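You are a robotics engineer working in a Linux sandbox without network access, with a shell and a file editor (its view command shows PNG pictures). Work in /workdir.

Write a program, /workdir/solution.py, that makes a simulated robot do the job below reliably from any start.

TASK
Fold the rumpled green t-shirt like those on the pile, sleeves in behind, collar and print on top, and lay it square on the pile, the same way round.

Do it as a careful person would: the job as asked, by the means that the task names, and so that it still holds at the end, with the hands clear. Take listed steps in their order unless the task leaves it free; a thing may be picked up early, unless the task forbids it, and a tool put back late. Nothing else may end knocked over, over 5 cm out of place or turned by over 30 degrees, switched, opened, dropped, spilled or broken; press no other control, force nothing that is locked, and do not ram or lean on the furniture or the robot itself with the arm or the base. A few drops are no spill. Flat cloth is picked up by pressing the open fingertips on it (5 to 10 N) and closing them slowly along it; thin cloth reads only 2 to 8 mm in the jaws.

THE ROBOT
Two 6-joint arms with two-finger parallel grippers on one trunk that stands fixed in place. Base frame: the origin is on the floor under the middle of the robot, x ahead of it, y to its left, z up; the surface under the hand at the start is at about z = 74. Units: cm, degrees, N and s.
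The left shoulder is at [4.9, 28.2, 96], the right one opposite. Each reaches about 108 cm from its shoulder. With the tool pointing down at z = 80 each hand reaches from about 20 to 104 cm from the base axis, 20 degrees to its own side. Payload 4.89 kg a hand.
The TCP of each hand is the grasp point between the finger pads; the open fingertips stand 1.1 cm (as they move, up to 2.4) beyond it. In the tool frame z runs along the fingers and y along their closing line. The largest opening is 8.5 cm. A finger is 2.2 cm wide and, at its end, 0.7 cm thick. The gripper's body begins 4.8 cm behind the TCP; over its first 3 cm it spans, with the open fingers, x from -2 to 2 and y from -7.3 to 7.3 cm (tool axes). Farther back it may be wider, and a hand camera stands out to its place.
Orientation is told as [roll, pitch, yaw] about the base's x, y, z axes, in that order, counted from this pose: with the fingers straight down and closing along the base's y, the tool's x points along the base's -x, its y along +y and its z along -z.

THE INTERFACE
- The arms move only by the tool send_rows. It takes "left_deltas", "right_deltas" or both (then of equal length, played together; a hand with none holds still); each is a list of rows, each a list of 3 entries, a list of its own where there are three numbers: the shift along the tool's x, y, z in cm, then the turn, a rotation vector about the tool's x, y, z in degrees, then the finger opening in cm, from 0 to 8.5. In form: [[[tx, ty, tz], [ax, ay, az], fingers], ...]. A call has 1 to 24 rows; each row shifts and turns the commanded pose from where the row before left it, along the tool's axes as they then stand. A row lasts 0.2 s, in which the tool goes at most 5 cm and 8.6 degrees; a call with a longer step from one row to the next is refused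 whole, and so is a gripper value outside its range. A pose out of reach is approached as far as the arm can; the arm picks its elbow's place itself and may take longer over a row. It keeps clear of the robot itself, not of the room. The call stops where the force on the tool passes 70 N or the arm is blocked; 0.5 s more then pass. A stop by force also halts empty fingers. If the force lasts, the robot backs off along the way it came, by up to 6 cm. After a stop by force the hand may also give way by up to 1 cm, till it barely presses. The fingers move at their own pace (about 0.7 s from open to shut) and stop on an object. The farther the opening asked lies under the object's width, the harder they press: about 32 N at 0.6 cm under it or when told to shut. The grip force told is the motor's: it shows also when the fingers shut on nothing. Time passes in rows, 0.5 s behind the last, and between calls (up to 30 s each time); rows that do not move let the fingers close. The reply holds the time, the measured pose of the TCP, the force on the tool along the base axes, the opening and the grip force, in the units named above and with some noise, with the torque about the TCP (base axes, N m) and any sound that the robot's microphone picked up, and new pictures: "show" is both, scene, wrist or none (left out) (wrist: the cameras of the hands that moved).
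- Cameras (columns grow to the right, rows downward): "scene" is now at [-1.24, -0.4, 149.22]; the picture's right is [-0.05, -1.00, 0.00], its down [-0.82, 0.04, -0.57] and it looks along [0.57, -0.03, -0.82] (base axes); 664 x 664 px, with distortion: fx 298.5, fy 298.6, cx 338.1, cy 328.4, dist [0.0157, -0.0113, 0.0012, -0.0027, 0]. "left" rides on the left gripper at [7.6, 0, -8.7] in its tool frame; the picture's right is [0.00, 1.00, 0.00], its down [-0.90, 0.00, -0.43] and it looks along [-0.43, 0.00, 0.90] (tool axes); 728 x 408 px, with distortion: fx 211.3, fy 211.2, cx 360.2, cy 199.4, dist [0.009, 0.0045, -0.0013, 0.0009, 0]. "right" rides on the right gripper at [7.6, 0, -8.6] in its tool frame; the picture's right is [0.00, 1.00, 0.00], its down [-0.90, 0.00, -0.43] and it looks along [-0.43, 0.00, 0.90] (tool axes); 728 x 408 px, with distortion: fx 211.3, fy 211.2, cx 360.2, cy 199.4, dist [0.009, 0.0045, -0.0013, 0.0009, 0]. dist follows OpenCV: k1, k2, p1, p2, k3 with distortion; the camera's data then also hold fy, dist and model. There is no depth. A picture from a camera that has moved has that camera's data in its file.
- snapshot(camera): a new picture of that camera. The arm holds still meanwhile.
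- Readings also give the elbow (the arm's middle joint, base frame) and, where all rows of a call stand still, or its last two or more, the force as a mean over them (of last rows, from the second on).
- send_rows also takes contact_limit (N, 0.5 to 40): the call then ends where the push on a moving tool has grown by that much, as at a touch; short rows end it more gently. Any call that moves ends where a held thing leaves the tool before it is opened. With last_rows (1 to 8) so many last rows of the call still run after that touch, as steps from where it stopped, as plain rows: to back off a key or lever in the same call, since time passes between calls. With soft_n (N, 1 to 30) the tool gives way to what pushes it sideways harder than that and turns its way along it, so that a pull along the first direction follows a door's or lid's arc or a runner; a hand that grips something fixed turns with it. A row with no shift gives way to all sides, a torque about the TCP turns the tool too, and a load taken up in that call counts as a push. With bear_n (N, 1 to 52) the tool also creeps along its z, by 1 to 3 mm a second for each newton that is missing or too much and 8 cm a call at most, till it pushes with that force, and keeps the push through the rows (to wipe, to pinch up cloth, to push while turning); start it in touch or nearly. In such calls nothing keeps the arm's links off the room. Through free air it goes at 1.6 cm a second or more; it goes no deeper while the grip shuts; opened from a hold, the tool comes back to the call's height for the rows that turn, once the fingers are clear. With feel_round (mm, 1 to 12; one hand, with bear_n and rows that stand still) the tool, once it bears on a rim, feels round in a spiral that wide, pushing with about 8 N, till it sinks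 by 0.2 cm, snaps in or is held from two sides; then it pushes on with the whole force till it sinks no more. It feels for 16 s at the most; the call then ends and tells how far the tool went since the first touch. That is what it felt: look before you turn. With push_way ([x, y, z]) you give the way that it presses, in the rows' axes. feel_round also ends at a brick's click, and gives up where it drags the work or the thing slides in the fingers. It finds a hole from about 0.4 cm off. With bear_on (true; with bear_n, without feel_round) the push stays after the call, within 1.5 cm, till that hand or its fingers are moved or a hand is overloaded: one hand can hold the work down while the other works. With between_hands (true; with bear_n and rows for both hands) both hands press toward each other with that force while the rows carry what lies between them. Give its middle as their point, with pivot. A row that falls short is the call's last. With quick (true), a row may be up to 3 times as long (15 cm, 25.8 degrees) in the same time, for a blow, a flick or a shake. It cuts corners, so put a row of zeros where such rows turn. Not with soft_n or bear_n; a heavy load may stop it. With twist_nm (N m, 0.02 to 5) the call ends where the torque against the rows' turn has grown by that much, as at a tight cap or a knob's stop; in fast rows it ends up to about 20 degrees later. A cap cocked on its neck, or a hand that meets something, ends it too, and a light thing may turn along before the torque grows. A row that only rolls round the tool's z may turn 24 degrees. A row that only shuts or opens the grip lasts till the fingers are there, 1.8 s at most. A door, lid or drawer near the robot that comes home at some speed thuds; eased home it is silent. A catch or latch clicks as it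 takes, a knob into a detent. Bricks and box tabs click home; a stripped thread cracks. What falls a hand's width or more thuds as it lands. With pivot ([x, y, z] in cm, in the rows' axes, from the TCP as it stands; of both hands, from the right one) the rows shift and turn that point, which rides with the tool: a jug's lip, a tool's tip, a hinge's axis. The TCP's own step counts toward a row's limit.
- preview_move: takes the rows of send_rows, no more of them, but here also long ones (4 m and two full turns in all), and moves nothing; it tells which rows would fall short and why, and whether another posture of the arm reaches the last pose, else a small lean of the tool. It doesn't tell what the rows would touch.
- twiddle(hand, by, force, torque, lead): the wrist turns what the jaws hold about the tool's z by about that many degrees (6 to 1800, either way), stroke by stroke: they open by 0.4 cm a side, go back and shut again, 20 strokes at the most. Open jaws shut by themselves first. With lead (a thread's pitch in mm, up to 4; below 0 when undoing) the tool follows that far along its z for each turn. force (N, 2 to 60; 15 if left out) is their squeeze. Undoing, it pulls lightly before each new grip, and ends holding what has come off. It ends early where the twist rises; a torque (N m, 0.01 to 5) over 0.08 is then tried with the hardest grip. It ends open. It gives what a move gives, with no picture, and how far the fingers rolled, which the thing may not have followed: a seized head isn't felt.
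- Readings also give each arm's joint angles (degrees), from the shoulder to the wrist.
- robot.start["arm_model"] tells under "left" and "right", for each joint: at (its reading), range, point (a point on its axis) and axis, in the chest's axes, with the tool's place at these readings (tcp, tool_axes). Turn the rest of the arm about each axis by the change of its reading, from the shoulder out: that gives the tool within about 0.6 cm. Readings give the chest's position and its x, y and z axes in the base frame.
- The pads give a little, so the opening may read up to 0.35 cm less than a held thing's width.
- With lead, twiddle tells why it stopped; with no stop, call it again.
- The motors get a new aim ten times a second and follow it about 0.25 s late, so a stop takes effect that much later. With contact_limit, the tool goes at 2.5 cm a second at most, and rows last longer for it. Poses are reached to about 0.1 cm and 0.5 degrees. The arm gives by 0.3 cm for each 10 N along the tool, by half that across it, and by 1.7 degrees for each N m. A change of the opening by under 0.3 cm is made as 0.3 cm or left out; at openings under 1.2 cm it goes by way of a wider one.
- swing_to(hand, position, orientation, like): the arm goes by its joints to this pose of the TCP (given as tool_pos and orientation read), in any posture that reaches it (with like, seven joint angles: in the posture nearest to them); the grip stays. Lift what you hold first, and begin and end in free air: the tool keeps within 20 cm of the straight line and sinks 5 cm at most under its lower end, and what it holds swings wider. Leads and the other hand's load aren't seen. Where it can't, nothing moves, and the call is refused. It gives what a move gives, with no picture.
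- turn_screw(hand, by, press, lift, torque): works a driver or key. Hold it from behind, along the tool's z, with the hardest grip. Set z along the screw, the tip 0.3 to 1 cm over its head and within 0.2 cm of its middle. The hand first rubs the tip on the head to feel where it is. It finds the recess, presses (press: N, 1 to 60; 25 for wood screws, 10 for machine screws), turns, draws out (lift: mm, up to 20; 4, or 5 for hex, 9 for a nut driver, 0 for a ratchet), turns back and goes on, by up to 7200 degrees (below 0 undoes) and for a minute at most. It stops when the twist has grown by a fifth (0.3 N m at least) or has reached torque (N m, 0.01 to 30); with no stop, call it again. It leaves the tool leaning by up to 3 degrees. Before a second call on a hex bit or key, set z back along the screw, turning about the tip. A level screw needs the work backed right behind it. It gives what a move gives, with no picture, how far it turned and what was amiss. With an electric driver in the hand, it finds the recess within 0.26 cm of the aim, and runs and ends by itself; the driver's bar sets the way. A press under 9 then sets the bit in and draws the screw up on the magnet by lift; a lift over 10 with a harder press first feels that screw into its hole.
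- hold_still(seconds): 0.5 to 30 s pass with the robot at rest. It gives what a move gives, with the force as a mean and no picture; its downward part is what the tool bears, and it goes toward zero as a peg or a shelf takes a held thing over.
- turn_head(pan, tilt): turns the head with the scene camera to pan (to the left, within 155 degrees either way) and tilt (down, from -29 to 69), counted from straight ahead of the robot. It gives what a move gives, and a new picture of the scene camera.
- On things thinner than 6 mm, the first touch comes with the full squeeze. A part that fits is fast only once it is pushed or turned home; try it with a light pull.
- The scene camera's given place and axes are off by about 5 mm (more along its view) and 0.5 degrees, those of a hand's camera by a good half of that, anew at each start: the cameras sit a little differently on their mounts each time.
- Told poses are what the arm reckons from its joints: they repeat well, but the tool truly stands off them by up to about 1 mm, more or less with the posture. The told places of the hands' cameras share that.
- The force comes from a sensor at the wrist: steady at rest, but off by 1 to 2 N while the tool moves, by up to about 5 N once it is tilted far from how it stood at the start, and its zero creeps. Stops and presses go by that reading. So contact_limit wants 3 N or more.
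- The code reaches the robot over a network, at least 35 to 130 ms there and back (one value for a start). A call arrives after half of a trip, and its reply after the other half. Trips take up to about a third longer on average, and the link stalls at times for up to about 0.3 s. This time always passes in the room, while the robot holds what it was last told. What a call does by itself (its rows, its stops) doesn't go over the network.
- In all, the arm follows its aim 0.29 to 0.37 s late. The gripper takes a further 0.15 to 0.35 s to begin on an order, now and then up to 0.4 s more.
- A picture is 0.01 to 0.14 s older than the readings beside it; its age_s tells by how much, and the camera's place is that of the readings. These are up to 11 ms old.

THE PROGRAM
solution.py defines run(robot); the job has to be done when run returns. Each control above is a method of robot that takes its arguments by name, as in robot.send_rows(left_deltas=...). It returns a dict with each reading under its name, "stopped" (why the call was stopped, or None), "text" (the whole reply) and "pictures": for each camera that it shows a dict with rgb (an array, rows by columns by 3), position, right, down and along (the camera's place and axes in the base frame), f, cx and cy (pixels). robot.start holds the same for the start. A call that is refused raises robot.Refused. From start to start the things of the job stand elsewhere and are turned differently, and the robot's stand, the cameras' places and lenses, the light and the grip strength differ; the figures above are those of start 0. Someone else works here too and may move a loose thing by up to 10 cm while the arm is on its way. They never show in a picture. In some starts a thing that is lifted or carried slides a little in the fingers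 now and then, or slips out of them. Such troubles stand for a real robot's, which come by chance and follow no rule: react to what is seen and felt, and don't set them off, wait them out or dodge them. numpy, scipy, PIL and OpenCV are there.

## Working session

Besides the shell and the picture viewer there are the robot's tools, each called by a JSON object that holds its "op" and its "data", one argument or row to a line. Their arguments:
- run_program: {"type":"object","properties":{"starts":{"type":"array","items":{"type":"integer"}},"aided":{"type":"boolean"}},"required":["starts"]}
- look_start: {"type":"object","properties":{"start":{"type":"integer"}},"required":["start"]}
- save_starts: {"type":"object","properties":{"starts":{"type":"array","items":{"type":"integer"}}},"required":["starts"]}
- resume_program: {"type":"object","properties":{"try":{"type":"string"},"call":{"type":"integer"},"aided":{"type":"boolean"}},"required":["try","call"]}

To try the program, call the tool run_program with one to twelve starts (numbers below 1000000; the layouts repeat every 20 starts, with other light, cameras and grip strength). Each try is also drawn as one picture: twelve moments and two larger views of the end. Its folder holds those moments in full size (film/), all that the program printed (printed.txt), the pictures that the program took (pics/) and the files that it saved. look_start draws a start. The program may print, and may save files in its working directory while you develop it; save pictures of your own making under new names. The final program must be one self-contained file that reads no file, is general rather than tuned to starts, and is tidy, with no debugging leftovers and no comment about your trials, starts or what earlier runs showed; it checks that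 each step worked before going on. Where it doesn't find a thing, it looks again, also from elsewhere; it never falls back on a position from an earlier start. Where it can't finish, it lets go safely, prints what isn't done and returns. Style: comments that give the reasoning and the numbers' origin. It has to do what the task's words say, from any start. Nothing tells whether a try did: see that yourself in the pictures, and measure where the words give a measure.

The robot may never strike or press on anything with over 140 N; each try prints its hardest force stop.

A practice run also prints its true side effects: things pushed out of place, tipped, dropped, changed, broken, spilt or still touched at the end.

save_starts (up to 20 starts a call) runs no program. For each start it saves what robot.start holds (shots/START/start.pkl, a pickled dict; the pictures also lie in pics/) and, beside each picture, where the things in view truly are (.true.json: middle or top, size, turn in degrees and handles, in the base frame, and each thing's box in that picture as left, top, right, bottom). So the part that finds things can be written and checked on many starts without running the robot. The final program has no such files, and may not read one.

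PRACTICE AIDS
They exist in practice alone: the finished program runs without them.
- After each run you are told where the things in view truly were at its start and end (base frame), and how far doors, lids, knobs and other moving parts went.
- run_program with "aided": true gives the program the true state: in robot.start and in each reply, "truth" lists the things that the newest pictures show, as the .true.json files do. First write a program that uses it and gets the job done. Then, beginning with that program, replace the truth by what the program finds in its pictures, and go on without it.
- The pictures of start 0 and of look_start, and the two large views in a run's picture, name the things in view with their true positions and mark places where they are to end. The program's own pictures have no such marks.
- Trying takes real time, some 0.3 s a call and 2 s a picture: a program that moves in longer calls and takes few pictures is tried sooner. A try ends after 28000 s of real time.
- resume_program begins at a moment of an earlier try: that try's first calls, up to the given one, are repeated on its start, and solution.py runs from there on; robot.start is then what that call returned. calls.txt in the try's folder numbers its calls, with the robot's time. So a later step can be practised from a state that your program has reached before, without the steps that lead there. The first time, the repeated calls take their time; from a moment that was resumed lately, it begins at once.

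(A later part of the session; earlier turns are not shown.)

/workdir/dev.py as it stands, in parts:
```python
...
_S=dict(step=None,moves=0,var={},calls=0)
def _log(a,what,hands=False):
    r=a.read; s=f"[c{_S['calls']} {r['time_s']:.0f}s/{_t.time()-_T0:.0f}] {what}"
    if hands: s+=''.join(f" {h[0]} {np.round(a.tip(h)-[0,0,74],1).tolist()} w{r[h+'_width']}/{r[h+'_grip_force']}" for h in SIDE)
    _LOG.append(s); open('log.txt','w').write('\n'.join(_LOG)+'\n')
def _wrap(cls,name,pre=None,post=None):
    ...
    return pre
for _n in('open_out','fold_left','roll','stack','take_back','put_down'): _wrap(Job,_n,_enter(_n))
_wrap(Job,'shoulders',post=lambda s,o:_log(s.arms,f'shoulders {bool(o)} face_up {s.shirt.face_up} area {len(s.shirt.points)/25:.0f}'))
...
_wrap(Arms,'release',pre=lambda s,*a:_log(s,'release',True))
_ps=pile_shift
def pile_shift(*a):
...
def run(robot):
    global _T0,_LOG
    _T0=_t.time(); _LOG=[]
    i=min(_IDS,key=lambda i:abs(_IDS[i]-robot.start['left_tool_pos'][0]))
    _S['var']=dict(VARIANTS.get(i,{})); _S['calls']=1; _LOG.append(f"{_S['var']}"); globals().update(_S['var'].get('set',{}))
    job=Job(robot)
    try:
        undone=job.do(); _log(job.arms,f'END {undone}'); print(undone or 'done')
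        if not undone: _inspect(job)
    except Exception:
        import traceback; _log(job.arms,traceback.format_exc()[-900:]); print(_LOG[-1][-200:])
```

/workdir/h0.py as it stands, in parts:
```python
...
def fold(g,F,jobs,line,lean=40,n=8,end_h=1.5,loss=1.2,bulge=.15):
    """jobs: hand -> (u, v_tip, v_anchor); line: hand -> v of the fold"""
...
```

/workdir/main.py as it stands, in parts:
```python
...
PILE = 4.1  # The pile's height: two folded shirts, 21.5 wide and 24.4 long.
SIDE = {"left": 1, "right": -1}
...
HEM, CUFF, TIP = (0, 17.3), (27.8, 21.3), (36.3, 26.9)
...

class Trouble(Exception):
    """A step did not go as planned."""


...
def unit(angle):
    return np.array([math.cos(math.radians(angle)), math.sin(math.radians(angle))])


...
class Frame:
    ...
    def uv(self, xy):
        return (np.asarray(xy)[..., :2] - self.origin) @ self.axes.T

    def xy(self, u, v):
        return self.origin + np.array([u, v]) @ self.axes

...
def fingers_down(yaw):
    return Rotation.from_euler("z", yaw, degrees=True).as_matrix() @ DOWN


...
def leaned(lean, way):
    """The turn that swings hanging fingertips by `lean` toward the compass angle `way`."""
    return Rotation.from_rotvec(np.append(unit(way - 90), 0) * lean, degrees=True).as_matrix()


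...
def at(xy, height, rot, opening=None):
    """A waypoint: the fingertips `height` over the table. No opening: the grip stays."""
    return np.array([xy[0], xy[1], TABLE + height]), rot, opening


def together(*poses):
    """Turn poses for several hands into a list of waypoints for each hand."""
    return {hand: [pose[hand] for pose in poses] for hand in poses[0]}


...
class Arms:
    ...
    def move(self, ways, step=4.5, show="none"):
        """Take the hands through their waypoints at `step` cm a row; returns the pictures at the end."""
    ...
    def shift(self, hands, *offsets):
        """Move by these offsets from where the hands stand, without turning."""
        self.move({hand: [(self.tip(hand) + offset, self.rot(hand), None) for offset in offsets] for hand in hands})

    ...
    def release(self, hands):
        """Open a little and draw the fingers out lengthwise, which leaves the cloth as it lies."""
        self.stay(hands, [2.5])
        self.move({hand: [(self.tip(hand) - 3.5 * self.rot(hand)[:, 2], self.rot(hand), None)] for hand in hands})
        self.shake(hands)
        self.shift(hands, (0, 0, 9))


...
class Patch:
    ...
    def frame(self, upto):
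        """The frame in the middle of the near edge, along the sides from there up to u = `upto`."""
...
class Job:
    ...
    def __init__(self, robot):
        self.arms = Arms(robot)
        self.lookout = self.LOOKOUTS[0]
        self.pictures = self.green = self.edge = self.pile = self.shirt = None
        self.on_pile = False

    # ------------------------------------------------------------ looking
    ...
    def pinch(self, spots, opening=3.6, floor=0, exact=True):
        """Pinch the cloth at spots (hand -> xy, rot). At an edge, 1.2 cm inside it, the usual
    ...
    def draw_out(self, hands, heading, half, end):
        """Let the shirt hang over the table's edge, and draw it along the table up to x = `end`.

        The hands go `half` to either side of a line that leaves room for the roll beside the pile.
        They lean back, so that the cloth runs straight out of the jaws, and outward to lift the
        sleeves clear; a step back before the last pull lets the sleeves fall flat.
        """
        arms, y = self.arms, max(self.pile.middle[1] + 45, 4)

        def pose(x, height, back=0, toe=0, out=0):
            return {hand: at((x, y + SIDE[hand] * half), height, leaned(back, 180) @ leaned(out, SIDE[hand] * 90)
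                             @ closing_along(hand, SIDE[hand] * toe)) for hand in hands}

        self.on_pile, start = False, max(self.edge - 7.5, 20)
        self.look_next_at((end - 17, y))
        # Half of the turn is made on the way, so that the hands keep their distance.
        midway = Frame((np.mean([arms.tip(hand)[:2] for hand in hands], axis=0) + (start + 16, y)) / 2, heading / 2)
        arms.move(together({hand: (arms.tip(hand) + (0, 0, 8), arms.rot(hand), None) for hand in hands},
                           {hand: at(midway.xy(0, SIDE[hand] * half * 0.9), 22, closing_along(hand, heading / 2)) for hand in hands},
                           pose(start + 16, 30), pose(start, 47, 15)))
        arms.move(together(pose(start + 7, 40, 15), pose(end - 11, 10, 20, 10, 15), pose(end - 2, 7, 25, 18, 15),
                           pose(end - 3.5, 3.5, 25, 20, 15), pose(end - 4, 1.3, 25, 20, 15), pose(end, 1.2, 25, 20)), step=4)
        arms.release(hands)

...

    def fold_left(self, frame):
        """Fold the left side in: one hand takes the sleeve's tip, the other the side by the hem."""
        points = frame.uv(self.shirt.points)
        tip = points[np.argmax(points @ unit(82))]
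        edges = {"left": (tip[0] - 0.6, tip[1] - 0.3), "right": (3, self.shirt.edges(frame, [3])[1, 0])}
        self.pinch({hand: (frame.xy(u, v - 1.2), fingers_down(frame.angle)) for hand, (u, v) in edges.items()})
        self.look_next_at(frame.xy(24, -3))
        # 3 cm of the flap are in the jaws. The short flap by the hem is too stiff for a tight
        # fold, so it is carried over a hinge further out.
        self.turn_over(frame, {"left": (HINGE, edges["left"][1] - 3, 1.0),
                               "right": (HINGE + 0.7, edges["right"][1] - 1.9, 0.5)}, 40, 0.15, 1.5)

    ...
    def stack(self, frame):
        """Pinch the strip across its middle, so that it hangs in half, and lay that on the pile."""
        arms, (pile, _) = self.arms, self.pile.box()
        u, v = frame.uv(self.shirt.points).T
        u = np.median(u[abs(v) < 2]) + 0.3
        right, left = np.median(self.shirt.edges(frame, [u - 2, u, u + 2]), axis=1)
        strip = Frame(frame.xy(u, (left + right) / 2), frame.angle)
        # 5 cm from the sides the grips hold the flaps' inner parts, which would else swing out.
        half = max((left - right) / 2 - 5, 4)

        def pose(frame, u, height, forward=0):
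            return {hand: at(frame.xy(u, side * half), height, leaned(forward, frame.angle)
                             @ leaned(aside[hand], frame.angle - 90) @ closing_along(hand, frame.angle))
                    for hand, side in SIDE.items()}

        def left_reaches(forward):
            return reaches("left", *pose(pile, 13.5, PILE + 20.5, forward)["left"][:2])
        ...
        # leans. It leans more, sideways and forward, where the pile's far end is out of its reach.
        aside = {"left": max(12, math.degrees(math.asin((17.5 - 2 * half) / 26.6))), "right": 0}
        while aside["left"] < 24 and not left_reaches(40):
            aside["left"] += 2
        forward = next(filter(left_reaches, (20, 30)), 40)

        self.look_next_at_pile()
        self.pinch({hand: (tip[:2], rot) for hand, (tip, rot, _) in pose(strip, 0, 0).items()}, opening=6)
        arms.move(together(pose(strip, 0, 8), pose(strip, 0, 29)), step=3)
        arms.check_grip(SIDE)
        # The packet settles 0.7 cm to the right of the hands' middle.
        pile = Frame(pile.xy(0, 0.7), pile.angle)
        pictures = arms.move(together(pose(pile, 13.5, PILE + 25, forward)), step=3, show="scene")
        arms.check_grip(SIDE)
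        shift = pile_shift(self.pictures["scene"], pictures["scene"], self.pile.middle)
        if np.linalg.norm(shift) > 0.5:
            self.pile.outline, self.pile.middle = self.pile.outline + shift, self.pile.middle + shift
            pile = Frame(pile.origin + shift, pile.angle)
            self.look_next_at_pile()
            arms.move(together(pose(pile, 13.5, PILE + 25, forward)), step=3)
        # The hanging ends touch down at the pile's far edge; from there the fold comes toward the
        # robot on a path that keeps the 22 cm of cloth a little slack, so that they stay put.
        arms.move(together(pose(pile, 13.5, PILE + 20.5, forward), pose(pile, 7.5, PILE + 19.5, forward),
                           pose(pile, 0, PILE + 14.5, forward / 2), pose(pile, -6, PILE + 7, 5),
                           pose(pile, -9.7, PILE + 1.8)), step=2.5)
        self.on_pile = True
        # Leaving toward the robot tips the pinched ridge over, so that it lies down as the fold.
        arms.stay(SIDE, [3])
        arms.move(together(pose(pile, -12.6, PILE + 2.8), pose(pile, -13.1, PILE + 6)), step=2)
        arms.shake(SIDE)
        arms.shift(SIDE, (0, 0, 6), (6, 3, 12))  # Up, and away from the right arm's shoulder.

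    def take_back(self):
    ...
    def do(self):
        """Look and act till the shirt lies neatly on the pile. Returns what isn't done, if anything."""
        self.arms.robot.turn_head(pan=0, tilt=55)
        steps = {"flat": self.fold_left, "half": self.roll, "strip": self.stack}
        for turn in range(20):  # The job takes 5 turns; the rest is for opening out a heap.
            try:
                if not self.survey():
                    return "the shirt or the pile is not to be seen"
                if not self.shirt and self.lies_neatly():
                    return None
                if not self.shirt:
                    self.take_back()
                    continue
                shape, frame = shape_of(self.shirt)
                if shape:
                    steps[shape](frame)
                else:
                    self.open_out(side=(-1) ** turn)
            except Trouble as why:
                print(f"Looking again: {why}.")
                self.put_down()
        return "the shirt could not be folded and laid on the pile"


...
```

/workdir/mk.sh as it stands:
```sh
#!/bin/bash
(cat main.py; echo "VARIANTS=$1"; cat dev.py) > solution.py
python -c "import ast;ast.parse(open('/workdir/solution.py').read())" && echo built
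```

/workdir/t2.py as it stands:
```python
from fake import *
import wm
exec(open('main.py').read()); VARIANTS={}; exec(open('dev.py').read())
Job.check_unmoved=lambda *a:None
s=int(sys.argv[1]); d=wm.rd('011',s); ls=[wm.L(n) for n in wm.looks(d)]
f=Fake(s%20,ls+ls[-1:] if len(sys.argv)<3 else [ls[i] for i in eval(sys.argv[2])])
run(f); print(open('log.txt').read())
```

{"op": "run_program", "data": {
  "starts": [65,79,62,76,60,63,66,67,70,73,74,77]
}}

```text
start 65: the program ran to its end; ended at 118 s after 43 calls; force stops 0; side effects: none; picture: runs/016_start65/film.png
truly, at the start (base frame, cm): green t-shirt middle [43.0, -4.2, 74.9], its own corners (two of the hem, then the upper outer ends) [[32.8, -10.7, 74.2], [22.8, 8.8, 74.3], [60.1, 17.7, 74.2], [37.1, -24.3, 74.1]], the middle of its top edge [61.7, -11.3, 74.2], 68% lying open; box of size stickers middle [86.4, 31.5, 75.7], turned -97.0 degrees; folded green t-shirt middle [43.4, -47.8, 77.1], turned -89.0 degrees; box of swing tags middle [86.4, 44.5, 76.2], turned -86.0 degrees; folded green t-shirt middle [44.2, -47.3, 75.0], turned -91.0 degrees
truly, at the end (base frame, cm): green t-shirt middle [43.0, -47.2, 79.3], its own corners (two of the hem, then the upper outer ends) [[54.3, -44.8, 79.0], [55.0, -54.9, 79.4], [47.3, -46.5, 79.3], [48.4, -50.1, 78.8]], the middle of its top edge [55.1, -46.8, 78.5], 28% lying open; folded green t-shirt middle [43.4, -47.8, 77.1], turned -89.0 degrees; folded green t-shirt middle [44.2, -47.3, 75.0], turned -91.0 degrees
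Looking again: a hand fell short of its aim.
done

start 79: the program ran to its end; ended at 133 s after 43 calls; force stops 0; side effects: none; picture: runs/016_start79/film.png
truly, at the start (base frame, cm): green t-shirt middle [57.3, 1.4, 74.9], its own corners (two of the hem, then the upper outer ends) [[45.6, -1.6, 74.2], [42.2, 20.1, 74.3], [80.4, 16.7, 74.2], [45.3, -15.8, 74.1]], the middle of its top edge [72.8, -11.3, 74.2], 68% lying open; folded green t-shirt middle [53.4, -42.8, 77.1], turned -89.0 degrees; folded green t-shirt middle [54.2, -42.3, 75.0], turned -91.0 degrees
truly, at the end (base frame, cm): green t-shirt middle [53.1, -43.0, 79.4], its own corners (two of the hem, then the upper outer ends) [[65.1, -39.3, 78.8], [63.6, -48.5, 79.1], [58.9, -43.3, 79.2], [56.7, -42.5, 78.8]], the middle of its top edge [65.8, -43.5, 78.6], 28% lying open; folded green t-shirt middle [53.4, -42.8, 77.1], turned -89.0 degrees; folded green t-shirt middle [54.2, -42.3, 75.0], turned -91.0 degrees
done

start 62: the program ran to its end; ended at 120 s after 43 calls; force stops 0; side effects: none; picture: runs/016_start62/film.png
truly, at the start (base frame, cm): green t-shirt middle [55.3, -0.3, 74.9], its own corners (two of the hem, then the upper outer ends) [[45.6, -7.6, 74.2], [34.2, 11.1, 74.3], [70.7, 22.8, 74.2], [50.9, -20.8, 74.1]], the middle of its top edge [74.5, -6.0, 74.2], 68% lying open; folded green t-shirt middle [48.4, -42.8, 77.1], turned -89.0 degrees; folded green t-shirt middle [49.2, -42.3, 75.0], turned -91.0 degrees; box of collar cards middle [91.4, -25.5, 76.5], turned -87.0 degrees; box of size stickers middle [91.4, 36.5, 75.7], turned -97.0 degrees; box of shirt bags middle [91.4, -48.5, 76.0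], turned -92.0 degrees
truly, at the end (base frame, cm): green t-shirt middle [47.8, -42.9, 79.5], its own corners (two of the hem, then the upper outer ends) [[59.7, -39.2, 79.1], [59.2, -48.6, 79.1], [54.4, -46.0, 78.8], [53.6, -41.5, 78.7]], the middle of its top edge [59.6, -43.0, 78.5], 28% lying open; folded green t-shirt middle [48.4, -42.8, 77.1], turned -89.0 degrees; folded green t-shirt middle [49.2, -42.3, 75.0], turned -91.0 degrees
done

start 76: the program ran to its end; ended at 133 s after 44 calls; force stops 0; side effects: none; picture: runs/016_start76/film.png
truly, at the start (base frame, cm): green t-shirt middle [55.8, -2.5, 74.9], its own corners (two of the hem, then the upper outer ends) [[45.9, -9.5, 74.2], [34.9, 9.5, 74.3], [71.8, 20.2, 74.3], [50.7, -22.9, 74.1]], the middle of its top edge [74.7, -8.8, 74.2], 68% lying open; folded green t-shirt middle [48.4, -37.8, 77.1], turned -89.0 degrees; folded green t-shirt middle [49.2, -37.3, 75.0], turned -91.0 degrees; box of size stickers middle [91.4, 41.5, 75.7], turned -97.0 degrees
truly, at the end (base frame, cm): green t-shirt middle [48.7, -37.4, 79.4], its own corners (two of the hem, then the upper outer ends) [[59.7, -34.8, 79.0], [59.5, -41.6, 78.7], [52.7, -35.7, 80.4], [53.2, -39.1, 78.7]], the middle of its top edge [60.9, -37.8, 77.9], 28% lying open; folded green t-shirt middle [48.4, -37.8, 77.1], turned -89.0 degrees; folded green t-shirt middle [49.2, -37.3, 75.0], turned -91.0 degrees
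done

start 60: the program ran to its end; ended at 133 s after 43 calls; force stops 0; side effects: none; picture: runs/016_start60/film.png
truly, at the start (base frame, cm): green t-shirt middle [45.2, -1.3, 74.9], its own corners (two of the hem, then the upper outer ends) [[35.3, -8.3, 74.2], [24.3, 10.7, 74.3], [61.2, 21.4, 74.2], [40.1, -21.7, 74.1]], the middle of its top edge [64.1, -7.5, 74.2], 69% lying open; folded green t-shirt middle [43.4, -37.8, 77.1], turned -89.0 degrees; folded green t-shirt middle [44.2, -37.3, 75.0], turned -91.0 degrees; box of size stickers middle [86.4, 41.5, 75.7], turned -97.0 degrees; box of swing tags middle [86.4, 54.5, 76.2], turned -86.0 degrees; box of collar cards middle [86.4, -20.5, 76.5], turned -87.0 degrees
truly, at the end (base frame, cm): green t-shirt middle [42.6, -37.6, 79.5], its own corners (two of the hem, then the upper outer ends) [[54.2, -33.1, 78.9], [53.9, -43.3, 79.6], [46.5, -35.7, 79.6], [49.2, -40.1, 78.7]], the middle of its top edge [54.7, -40.0, 79.0], 28% lying open; folded green t-shirt middle [43.4, -37.8, 77.1], turned -89.0 degrees; folded green t-shirt middle [44.2, -37.3, 75.0], turned -91.0 degrees
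done

start 63: the program ran to its end; ended at 131 s after 43 calls; force stops 0; side effects: none; picture: runs/016_start63/film.png
truly, at the start (base frame, cm): green t-shirt middle [56.3, 0.7, 74.9], its own corners (two of the hem, then the upper outer ends) [[47.2, -7.3, 74.2], [34.2, 10.4, 74.3], [69.6, 25.0, 74.2], [53.5, -20.1, 74.1]], the middle of its top edge [75.8, -3.4, 74.2], 68% lying open; folded green t-shirt middle [48.4, -42.8, 77.1], turned -89.0 degrees; folded green t-shirt middle [49.2, -42.3, 75.0], turned -91.0 degrees; box of collar cards middle [91.4, -25.5, 76.5], turned -87.0 degrees; box of shirt bags middle [91.4, -48.5, 76.0], turned -92.0 degrees
truly, at the end (base frame, cm): green t-shirt middle [48.3, -42.5, 79.4], its own corners (two of the hem, then the upper outer ends) [[58.4, -39.6, 79.6], [57.6, -47.2, 79.9], [55.5, -42.6, 80.1], [54.4, -45.9, 78.8]], the middle of its top edge [60.5, -41.8, 77.8], 29% lying open; folded green t-shirt middle [48.4, -42.8, 77.1], turned -89.0 degrees; folded green t-shirt middle [49.2, -42.3, 75.0], turned -91.0 degrees
done

start 66: the program ran to its end; ended at 122 s after 43 calls; force stops 0; side effects: none; picture: runs/016_start66/film.png
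truly, at the start (base frame, cm): green t-shirt middle [60.8, -4.6, 74.9], its own corners (two of the hem, then the upper outer ends) [[54.2, -14.8, 74.2], [37.0, -1.2, 74.3], [67.3, 22.4, 74.2], [63.7, -25.4, 74.1]], the middle of its top edge [80.8, -3.3, 74.2], 69% lying open; folded green t-shirt middle [53.4, -47.8, 77.1], turned -89.0 degrees; folded green t-shirt middle [54.2, -47.3, 75.0], turned -91.0 degrees
truly, at the end (base frame, cm): green t-shirt middle [53.5, -47.5, 79.4], its own corners (two of the hem, then the upper outer ends) [[64.1, -43.5, 79.4], [62.6, -51.7, 80.1], [60.8, -48.0, 79.8], [58.6, -46.6, 78.9]], the middle of its top edge [65.9, -46.6, 77.7], 29% lying open; folded green t-shirt middle [53.4, -47.8, 77.1], turned -89.0 degrees; folded green t-shirt middle [54.2, -47.3, 75.0], turned -91.0 degrees
done

start 67: the program ran to its end; ended at 130 s after 43 calls; force stops 0; side effects: none; picture: runs/016_start67/film.png
truly, at the start (base frame, cm): green t-shirt middle [52.6, -0.1, 74.9], its own corners (two of the hem, then the upper outer ends) [[42.7, -7.2, 74.2], [31.7, 11.8, 74.3], [68.4, 22.7, 74.2], [47.7, -20.5, 74.1]], the middle of its top edge [71.6, -6.2, 74.2], 68% lying open; folded green t-shirt middle [48.4, -37.8, 77.1], turned -89.0 degrees; folded green t-shirt middle [49.2, -37.3, 75.0], turned -91.0 degrees; box of size stickers middle [91.4, 41.5, 75.7], turned -97.0 degrees
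truly, at the end (base frame, cm): green t-shirt middle [48.6, -37.4, 79.5], its own corners (two of the hem, then the upper outer ends) [[59.6, -34.5, 79.1], [59.0, -45.6, 79.9], [55.6, -39.4, 78.8], [53.9, -36.0, 79.1]], the middle of its top edge [60.9, -36.3, 78.1], 28% lying open; folded green t-shirt middle [48.4, -37.8, 77.1], turned -89.0 degrees; folded green t-shirt middle [49.2, -37.3, 75.0], turned -91.0 degrees
done

start 70: the program ran to its end; ended at 130 s after 41 calls; force stops 0; side effects: none; picture: runs/016_start70/film.png
truly, at the start (base frame, cm): green t-shirt middle [45.1, -6.5, 74.9], its own corners (two of the hem, then the upper outer ends) [[36.2, -14.7, 74.2], [22.9, 2.8, 74.3], [58.1, 18.0, 74.2], [42.7, -27.3, 74.1]], the middle of its top edge [64.7, -10.3, 74.2], 68% lying open; folded green t-shirt middle [43.4, -47.8, 77.1], turned -89.0 degrees; folded green t-shirt middle [44.2, -47.3, 75.0], turned -91.0 degrees; box of collar cards middle [86.4, -30.5, 76.5], turned -87.0 degrees; box of size stickers middle [86.4, 31.5, 75.7], turned -97.0 degrees
truly, at the end (base frame, cm): green t-shirt middle [42.2, -47.4, 79.4], its own corners (two of the hem, then the upper outer ends) [[52.7, -43.6, 79.4], [52.3, -52.8, 79.5], [47.6, -46.5, 79.5], [48.6, -45.6, 78.7]], the middle of its top edge [54.9, -47.0, 78.3], 29% lying open; folded green t-shirt middle [43.4, -47.8, 77.1], turned -89.0 degrees; folded green t-shirt middle [44.2, -47.3, 75.0], turned -91.0 degrees
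Looking again: a hand fell short of its aim.
done

start 73: the program ran to its end; ended at 131 s after 43 calls; force stops 0; side effects: none; picture: runs/016_start73/film.png
truly, at the start (base frame, cm): green t-shirt middle [54.1, 6.4, 74.9], its own corners (two of the hem, then the upper outer ends) [[45.0, -1.7, 74.2], [32.0, 16.0, 74.3], [67.3, 30.8, 74.2], [51.4, -14.4, 74.1]], the middle of its top edge [73.6, 2.4, 74.2], 68% lying open; box of size stickers middle [86.4, 41.5, 75.7], turned -97.0 degrees; box of collar cards middle [86.4, -20.5, 76.5], turned -87.0 degrees; folded green t-shirt middle [43.4, -37.8, 77.1], turned -89.0 degrees; folded green t-shirt middle [44.2, -37.3, 75.0], turned -91.0 degrees; box of swing tags middle [86.4, 54.5, 76.2], turned -86.0 degrees; box of shirt bags middle [86.4, -43.5, 76.0], turned -92.0 degrees
truly, at the end (base frame, cm): green t-shirt middle [42.8, -37.4, 79.3], its own corners (two of the hem, then the upper outer ends) [[55.0, -33.9, 79.2], [54.4, -44.5, 80.0], [49.3, -39.4, 79.0], [48.2, -34.2, 79.4]], the middle of its top edge [54.9, -36.7, 79.1], 30% lying open; folded green t-shirt middle [43.4, -37.8, 77.1], turned -89.0 degrees; folded green t-shirt middle [44.2, -37.3, 75.0], turned -91.0 degrees
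done

start 74: the program ran to its end; ended at 128 s after 43 calls; force stops 0; side effects: none; picture: runs/016_start74/film.png
truly, at the start (base frame, cm): green t-shirt middle [53.0, -0.4, 74.9], its own corners (two of the hem, then the upper outer ends) [[46.5, -10.7, 74.2], [29.1, 2.6, 74.3], [59.0, 26.7, 74.2], [56.2, -21.1, 74.1]], the middle of its top edge [72.9, 1.1, 74.2], 69% lying open; folded green t-shirt middle [43.4, -42.8, 77.1], turned -89.0 degrees; folded green t-shirt middle [44.2, -42.3, 75.0], turned -91.0 degrees
truly, at the end (base frame, cm): green t-shirt middle [43.2, -42.6, 79.3], its own corners (two of the hem, then the upper outer ends) [[53.5, -37.6, 80.0], [54.3, -48.7, 78.9], [49.6, -45.4, 79.4], [49.1, -41.1, 78.6]], the middle of its top edge [55.2, -43.1, 78.3], 30% lying open; folded green t-shirt middle [43.4, -42.8, 77.1], turned -89.0 degrees; folded green t-shirt middle [44.2, -42.3, 75.0], turned -91.0 degrees
Looking again: a hand fell short of its aim.
done

start 77: the program ran to its end; ended at 137 s after 43 calls; force stops 0; side effects: none; picture: runs/016_start77/film.png
truly, at the start (base frame, cm): green t-shirt middle [61.6, 0.7, 74.9], its own corners (two of the hem, then the upper outer ends) [[53.1, -8.1, 74.2], [38.8, 8.6, 74.3], [73.0, 25.9, 74.2], [60.4, -20.3, 74.1]], the middle of its top edge [81.4, -1.9, 74.2], 68% lying open; folded green t-shirt middle [53.4, -42.8, 77.1], turned -89.0 degrees; folded green t-shirt middle [54.2, -42.3, 75.0], turned -91.0 degrees
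truly, at the end (base frame, cm): green t-shirt middle [53.4, -42.5, 79.5], its own corners (two of the hem, then the upper outer ends) [[65.2, -36.5, 78.9], [62.6, -46.2, 80.0], [57.9, -39.7, 79.4], [58.2, -43.3, 79.2]], the middle of its top edge [65.8, -43.9, 78.0], 27% lying open; folded green t-shirt middle [53.4, -42.8, 77.1], turned -89.0 degrees; folded green t-shirt middle [54.2, -42.3, 75.0], turned -91.0 degrees
done
```

```bash
cd /workdir && grep -h -A0 TROUBLE runs/016_*/log.txt | cut -c1-420; python fin2.py 016 65,79,62,76,60,63 4; cp v/a.png v/a1.png; python fin2.py 016 66,67,70,73,74,77 4
```

```text
(no output)
```

View /workdir/v/a1.png

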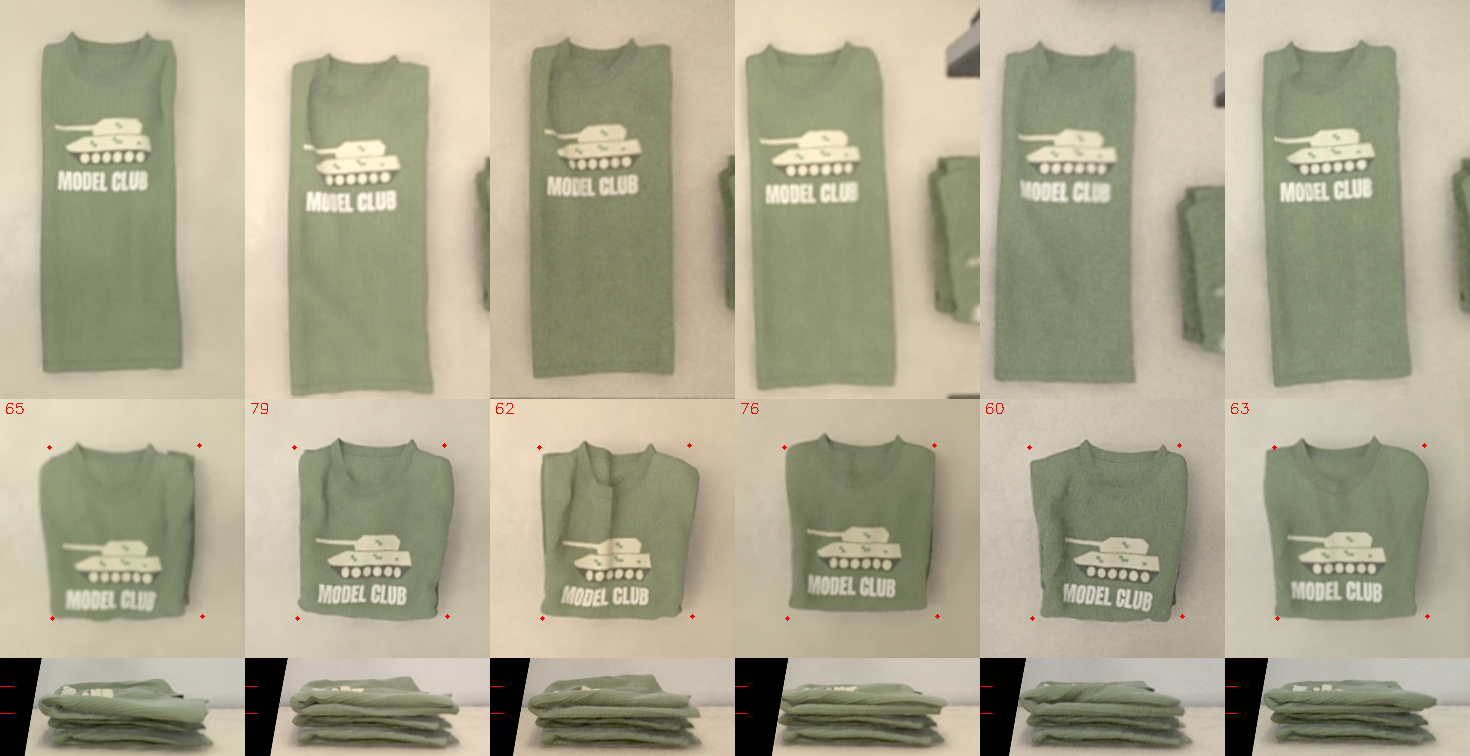

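View /workdir/v/a.png

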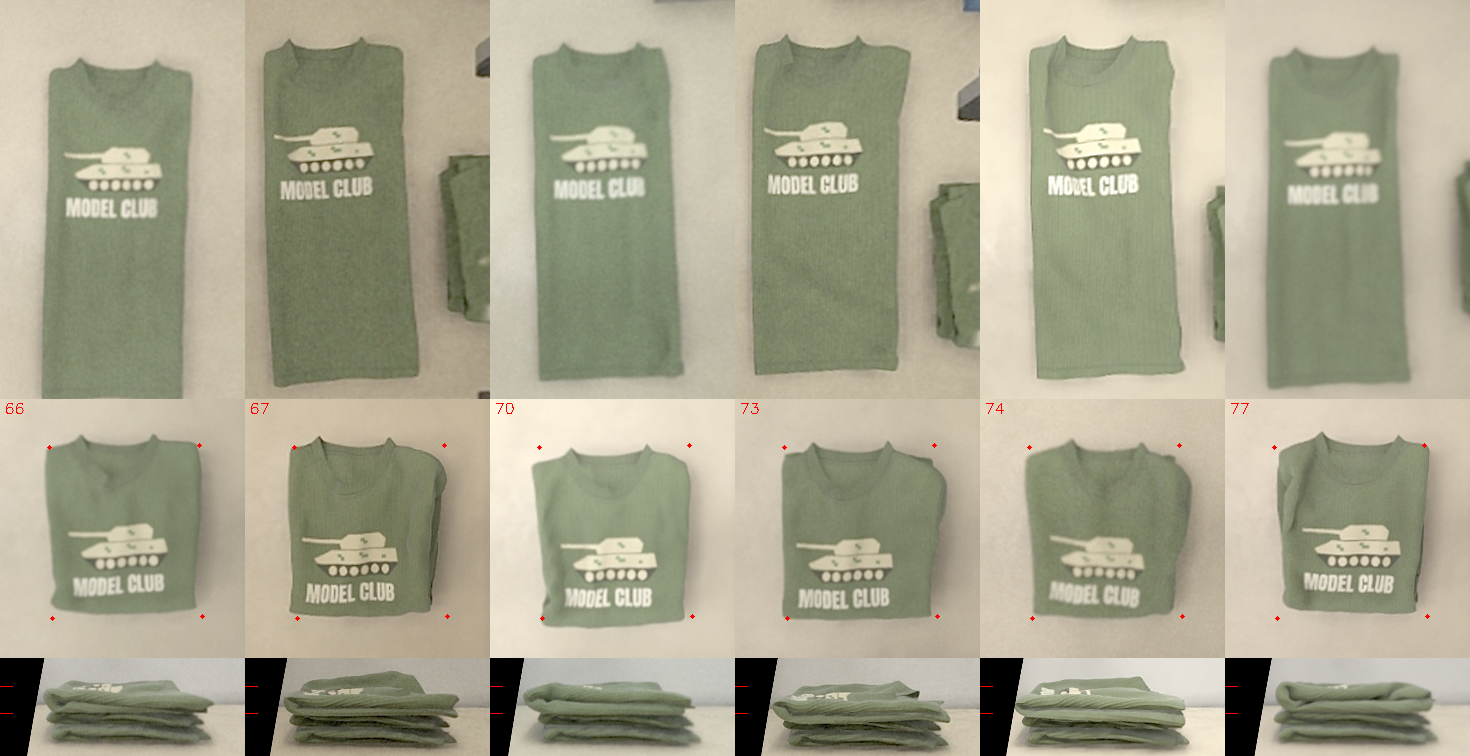

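```bash
cd /workdir && for s in 65 70 74; do tail -5 runs/016_start$s/log.txt | cut -c1-150; tail -7 runs/016_start$s/calls.txt | cut -c1-200| tr '\n' ';'; echo; done; python wm.py 016 79,62,74,67,73,76 1,2 left 74.4 55,88 -24,38 4 6; cp v/a.png v/a1.png;  python wm.py 016 79,62,74,67,73,76 2 right 75 55,86 -22,22 5.6 6; python - <<'E'
import cv2,numpy as np
a=cv2.imread('v/a1.png'); b=cv2.imread('v/a.png'); w=min(a.shape[1],b.shape[1]); cv2.imwrite('v/a.png',np.vstack([a[:,:w],b[:,:w]]))
E
```

```text
[c30 79s/554] pile [ 43.5 -47.6] 0.0 [22.6 20.8] print [31.  -0.2]
[c33 92s/685] pinched l [53.0, -10.3, 0.7] w0.5/43.5 r [53.1, -18.6, 0.5] w0.5/43.7
pile shift [0.2 0. ]
[c40 107s/897] PUT_DOWN
[c41 109s/904] END None
37 103.4 s send_rows;38 104.9 s send_rows;39 105.8 s send_rows;40 106.7 s send_rows;41 109.2 s send_rows;42 115.0 s send_rows;43 118.0 s send_rows;
[c30 90s/654] pile [ 43. -48.] 0.9 [23.2 20.6] print [30.8 -0.1]
[c33 105s/849] pinched l [51.5, -10.8, 0.7] w0.77/19.9 r [51.9, -19.9, 0.5] w0.77/17.2
pile shift [ 0.2 -0.2]
[c38 118s/1024] PUT_DOWN
[c39 120s/1040] END None
35 111.0 s send_rows;36 115.1 s send_rows;37 116.6 s send_rows;38 117.7 s send_rows;39 120.5 s send_rows;40 126.6 s send_rows;41 129.5 s send_rows;
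[c30 85s/592] pile [ 43.6 -42.9] 0.0 [22.8 20.6] print [31.   0.5]
[c33 103s/820] pinched l [52.0, -11.7, 0.7] w0.68/20.0 r [52.3, -21.5, 0.4] w0.65/19.9
pile shift [0.2 0. ]
[c40 117s/1001] PUT_DOWN
[c41 119s/1010] END None
37 113.4 s send_rows;38 114.9 s send_rows;39 115.8 s send_rows;40 116.7 s send_rows;41 119.2 s send_rows;42 124.7 s send_rows;43 127.6 s send_rows;
```

View /workdir/v/a.png

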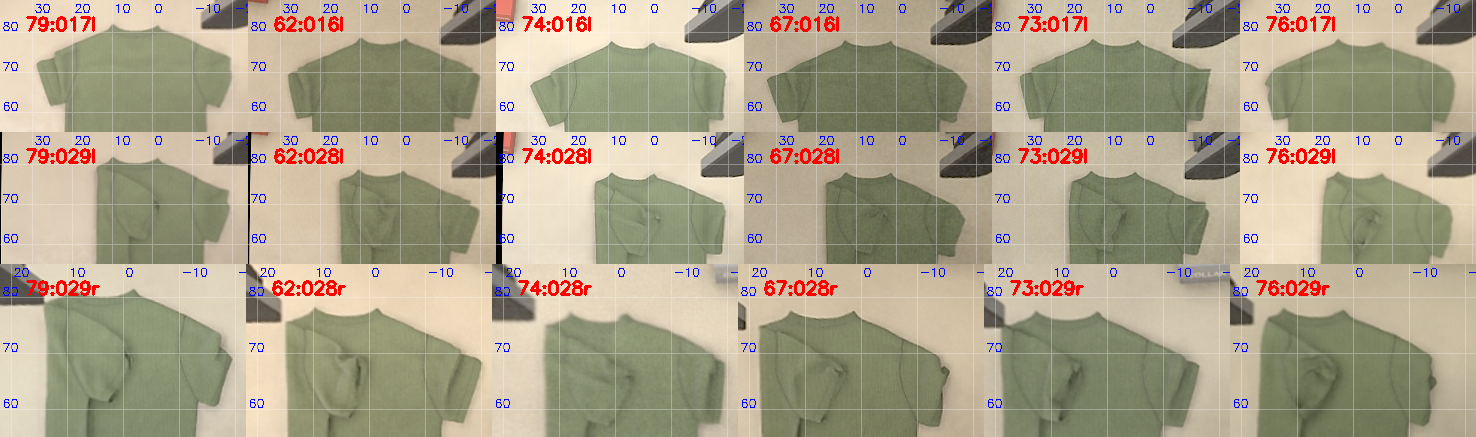

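```bash
cd /workdir && ls runs/016_start67 runs/016_start67/film | tr '\n' ' '; ls runs/016_start67/pics | grep -v png | tail -4; for f in runs/016_start67/*.json runs/016_start67/film/*true*; do echo $f; head -c 700 $f; echo; done 2>/dev/null | head -20; for r in 008 009 010; do for d in runs/${r}_*; do echo -n "$d "; grep -o "top [0-9.]*" $d/log.txt | awk '{printf "%s ",$2}'; head -1 $d/log.txt | cut -c1-70; done; done
```

```text
runs/016_start67: calls.txt film film.png log.txt pics printed.txt solution.py  runs/016_start67/film: 00_0s.png 01_4s.png 02_19s.png 03_35s.png 04_43s.png 05_58s.png 06_65s.png 07_78s.png 08_87s.png 09_108s.png 10_122s.png 11_130s.png 053_left.json
053_right.json
053_scene.json
054_left.json
runs/016_start67/*.json

runs/016_start67/film/*true*

runs/008_start3 runs/009_start0 80.2 layout 0 {'out': 0, 'press': 0}
runs/009_start10 80.2 layout 10 {'reach': 12.5, 'out': 25}
runs/009_start11 80.2 77.2 76.4 78.0 76.8 layout 11 {'scoop': 0, 'roll_scoop': 0}
runs/009_start13 80.2 layout 13 {'reach': 12.5, 'end': 1, 'pat': 0}
runs/009_start14 80.2 77.4 77.4 76.8 76.6 81.5 81.5 layout 14 {'scoop': 0.5, 'roll_scoop': 0.5}
runs/009_start17 80.2 76.9 77.6 77.3 76.8 81.8 81.8 layout 17 {'out': 25, 'end': 1}
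runs/009_start2 80.2 layout 2 {'reach': 12.8}
runs/009_start3 80.2 76.8 76.8 77.0 81.5 81.5 layout 3 {'press': 0}
runs/009_start5 80.2 77.0 77.6 76.8 76.4 81.7 81.7 layout 5 {}
runs/009_start6 80.2 77.0 76.9 77.0 76.7 82.4 82.4 layout 6 {'end': 1}
runs/009_start7 80.2 layout 7 {'hem_half': 10.3, 'top_half': 9.3}
runs/009_start8 80.3 77.3 76.6 76.5 82.7 layout 8 {'press': 0, 'pat': 0}
runs/010_start0 80.2 77.0 77.5 78.4 78.1 82.5 82.4 layout 0 {'inset': 4, 'wipe': 3, 'roll_scoop': 0}
runs/010_start10 80.2 77.0 76.9 77.0 81.9 81.9 layout 10 {'inset': 4, 'scoop': 0.5, 'roll_scoop': 0.5}
runs/010_start11 80.2 76.7 77.8 77.9 78.3 83.0 83.0 layout 11 {'inset': 5, 'wipe': 3, 'scoop': 0, 'roll_scoop': 0}
runs/010_start13 80.2 76.7 77.1 76.8 81.6 81.3 layout 13 {'inset': 5, 'scoop': 0.5, 'roll_scoop': 0.5}
runs/010_start14 80.2 77.1 layout 14 {'inset': 6, 'wipe': 2, 'scoop': 0, 'roll_scoop': 0.5}
runs/010_start17 80.2 76.8 layout 17 {'inset': 5, 'wipe': 3}
runs/010_start2 80.2 76.9 78.0 78.9 layout 2 {'inset': 4, 'wipe': 3, 'scoop': 0, 'roll_scoop': 0}
runs/010_start3 80.2 77.4 77.5 77.5 81.9 115.7 layout 3 {'inset': 5.5, 'scoop': 0.5}
runs/010_start5 80.2 76.4 80.0 layout 5 {'inset': 2.6, 'wipe': 3}
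runs/010_start6 80.2 76.4 76.9 77.3 78.6 82.9 82.7 layout 6 {'inset': 6, 'wipe': 4.5}
runs/010_start7 80.2 76.5 layout 7 {'inset': 2.6, 'wipe': 3, 'scoop': 0.5, 'roll_scoop': 0.5}
runs/010_start8 80.3 77.1 77.3 77.1 81.9 81.5 layout 8 {'inset': 5, 'scoop': 0, 'roll_scoop': 0}grep: runs/008_start3/log.txt: No such file or directory
head: cannot open 'runs/008_start3/log.txt' for reading: No such file or directory
```

```bash
cd /workdir && cp main.py main_v2.py && python - <<'E'
s=open('main.py').read()
def rep(a,b):
    global s
    assert s.count(a)==1,a
    s=s.replace(a,b)
rep('''class Trouble(''','''K = dict(tug=2.5, lean=30, opening=3.6, inset=5, taut=0, fold_lean=40)


class Trouble(''')
rep('''    def fold_left(self, frame):
''','''    def sleeve_tip(self, frame, hand):
        """The point (u, v) of the outline by which a sleeve is pinched, just short of its tip."""
        points = frame.uv(self.shirt.points)
        return points[np.argmax(points @ unit(82 * SIDE[hand]))] - (0.6, 0.3 * SIDE[hand])

    def draw_sleeves(self, frame):
        """Pull both sleeves out against each other: they come down with a ruck that would make a lump."""
        down = fingers_down(frame.angle)
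        self.pinch({hand: (frame.xy(*self.sleeve_tip(frame, hand) - (0, (K['opening'] / 2 - 0.6) * side)), down) for hand, side in SIDE.items()}, K['opening'])
        self.sleeves_drawn = True

        def pose(short, height):
            return {hand: at(frame.xy(TIP[0], side * (TIP[1] - short)), height, leaned(K['lean'], frame.angle - 90 * side) @ down)
                    for hand, side in SIDE.items()}

        self.arms.move(together(pose(K['tug'] + 2.5, 4.5), pose(K['tug'], 3.5), pose(K['tug'], 1.2)), step=1.5)
        self.arms.release(SIDE)

    def fold_left(self, frame):
''')
rep('''        points = frame.uv(self.shirt.points)
        tip = points[np.argmax(points @ unit(82))]
        edges = {"left": (tip[0] - 0.6, tip[1] - 0.3), "right"''','''        edges = {"left": self.sleeve_tip(frame, "left"), "right"''')
rep("0.5)}, 40, 0.15, 1.5)","0.5)}, K['fold_lean'], 0.15, 1.5)")
rep("        self.on_pile = False\n","        self.on_pile = self.sleeves_drawn = False\n")
rep("self.on_pile, start = False, max(self.edge - 7.5, 20)","self.on_pile = self.sleeves_drawn = False\n        start = max(self.edge - 7.5, 20)")
rep('''        steps = {"flat": self.fold_left, "half": self.roll, "strip": self.stack}
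''','')
rep('''                if shape:
                    steps[shape](frame)
''','''                if shape == "flat" and not self.sleeves_drawn:
                    self.draw_sleeves(frame)
                elif shape:
                    {"flat": self.fold_left, "half": self.roll, "strip": self.stack}[shape](frame)
''')
rep("half = max((left - right) / 2 - 5, 4)","half = max((left - right) / 2 - K['inset'], 4)")
rep("        arms.move(together(pose(strip, 0, 8), pose(strip, 0, 29)), step=3)\n","        half += K['taut']\n        arms.move(together(pose(strip, 0, 8), pose(strip, 0, 29)), step=3)\n")
rep('''pose(pile, -12.6, PILE + 2.8), pose(pile, -13.1, PILE + 6)), step=2)''','''pose(pile, -12.6, PILE + 2.8, -7), pose(pile, -13.1, PILE + 6, -12)), step=2)''')
rep('''        arms.shift(SIDE, (0, 0, 6), (6, 3, 12))  # Up, and away from the right arm's shoulder.\n''','''        arms.shift(SIDE, (6, 0, 8))\n''')
rep('''so that it lies down as the fold.
''','''so that it lies down as the fold.
        # The wrists stay behind meanwhile, clear of the right arm's shoulder.
''')
open('main.py','w').write(s)
s=open('dev.py').read()
rep("'fold_left','roll'","'draw_sleeves','fold_left','roll'")
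rep("globals().update(_S['var'].get('set',{}))","globals().get('K',{}).update(_S['var'].get('K',{}))")
rep("_ps=pile_shift","""def _truth(s,o):
    for t in s.arms.read.get('truth') or []:
        if t['name']=='green t-shirt': _log(s.arms,f"T top {t['top_z']} own {t['own_corners']} neck {t['neck']} size {t.get('size')}")
_wrap(Job,'survey',post=_truth); _wrap(Arms,'move')
_ps=pile_shift""")
rep("    if hands: s+=","    if hands: s+=' F'+str([r[h+'_contact_force'][1] for h in SIDE])\n    if hands: s+=")
open('dev.py','w').write(s)
E
python t2.py 45 "[0,1,1,2,3]" > t2.out; grep "^[0-9]" t2.out | awk '$1>20 && $1<118{print $1,"err",$3,$4,"gap",$15,$16, "ymin",$18}' | sort -k6 -n | head -4; grep -v "^[0-9]" t2.out | head -12 | cut -c1-130
./mk.sh "{5:dict(K={}),10:dict(K=dict(tug=1.5,taut=0.4)),14:dict(K=dict(lean=45,inset=4.3)),2:dict(K=dict(lean=45,tug=1.5,taut=0.4,fold_lean=50)),7:dict(K=dict(opening=2.8,tug=2)),19:dict(K=dict(lean=0,inset=4.3,taut=0.4)),13:dict(K=dict(opening=2.8,tug=1.2,lean=45)),0:dict(K=dict(tug=3.5,fold_lean=25,taut=0.7))}"
```

```text
60.3 err 0.0 0.0 gap 3.5 w2/w3 ymin -49.8
95.15 err 0.0 0.0 gap 4.0 w3/w2 ymin -61.7
96.0 err 0.0 0.0 gap 4.0 w3/w2 ymin -61.7
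97.1 err 0.0 0.0 gap 4.1 w3/w2 ymin -61.7
the shirt could not be folded and laid on the pile
{}
[c2 3s/0] OPEN_OUT
[c2 3s/1] shoulders True face_up False area 1213
[c5 10s/1] pinched F[0.0, 0.0] l [61.0, 6.7, 0.9] w0.4/0.1 r [47.6, -20.2, 0.9] w0.4/0.1
[c7 19s/1] release F[0.0, 0.0] l [71.0, 21.0, 1.2] w0.4/0.1 r [71.0, -13.0, 1.2] w0.4/0.1
[c12 26s/1] DRAW_SLEEVES frame [30.4  3.8] 0.0 edges [[-17.0, -17.6, -17.4, -17.6, -22.0, -22.6, -12.8], [17.2, 17.4, 17.4, 17.6, 
[c15 33s/2] pinched F[0.0, 0.0] l [67.8, 27.3, 0.9] w0.4/0.1 r [66.0, -17.9, 0.9] w0.4/0.1
[c16 35s/2] release F[0.0, 0.0] l [66.7, 28.2, 1.2] w0.4/0.1 r [66.7, -20.6, 1.2] w0.4/0.1
[c21 43s/2] FOLD_LEFT frame [30.4  3.8] 0.0 edges [[-17.0, -17.6, -17.4, -17.6, -22.0, -22.6, -12.8], [17.2, 17.4, 17.4, 17.6, 22.
[c24 50s/2] pinched F[0.0, 0.0] l [67.8, 27.3, 0.9] w0.4/0.1 r [33.4, 19.8, 0.9] w0.4/0.1
[c25 53s/3] release F[0.0, 0.0] l [67.8, 0.3, 1.8] w0.4/0.1 r [33.4, 8.6, 1.8] w0.4/0.1
built
```

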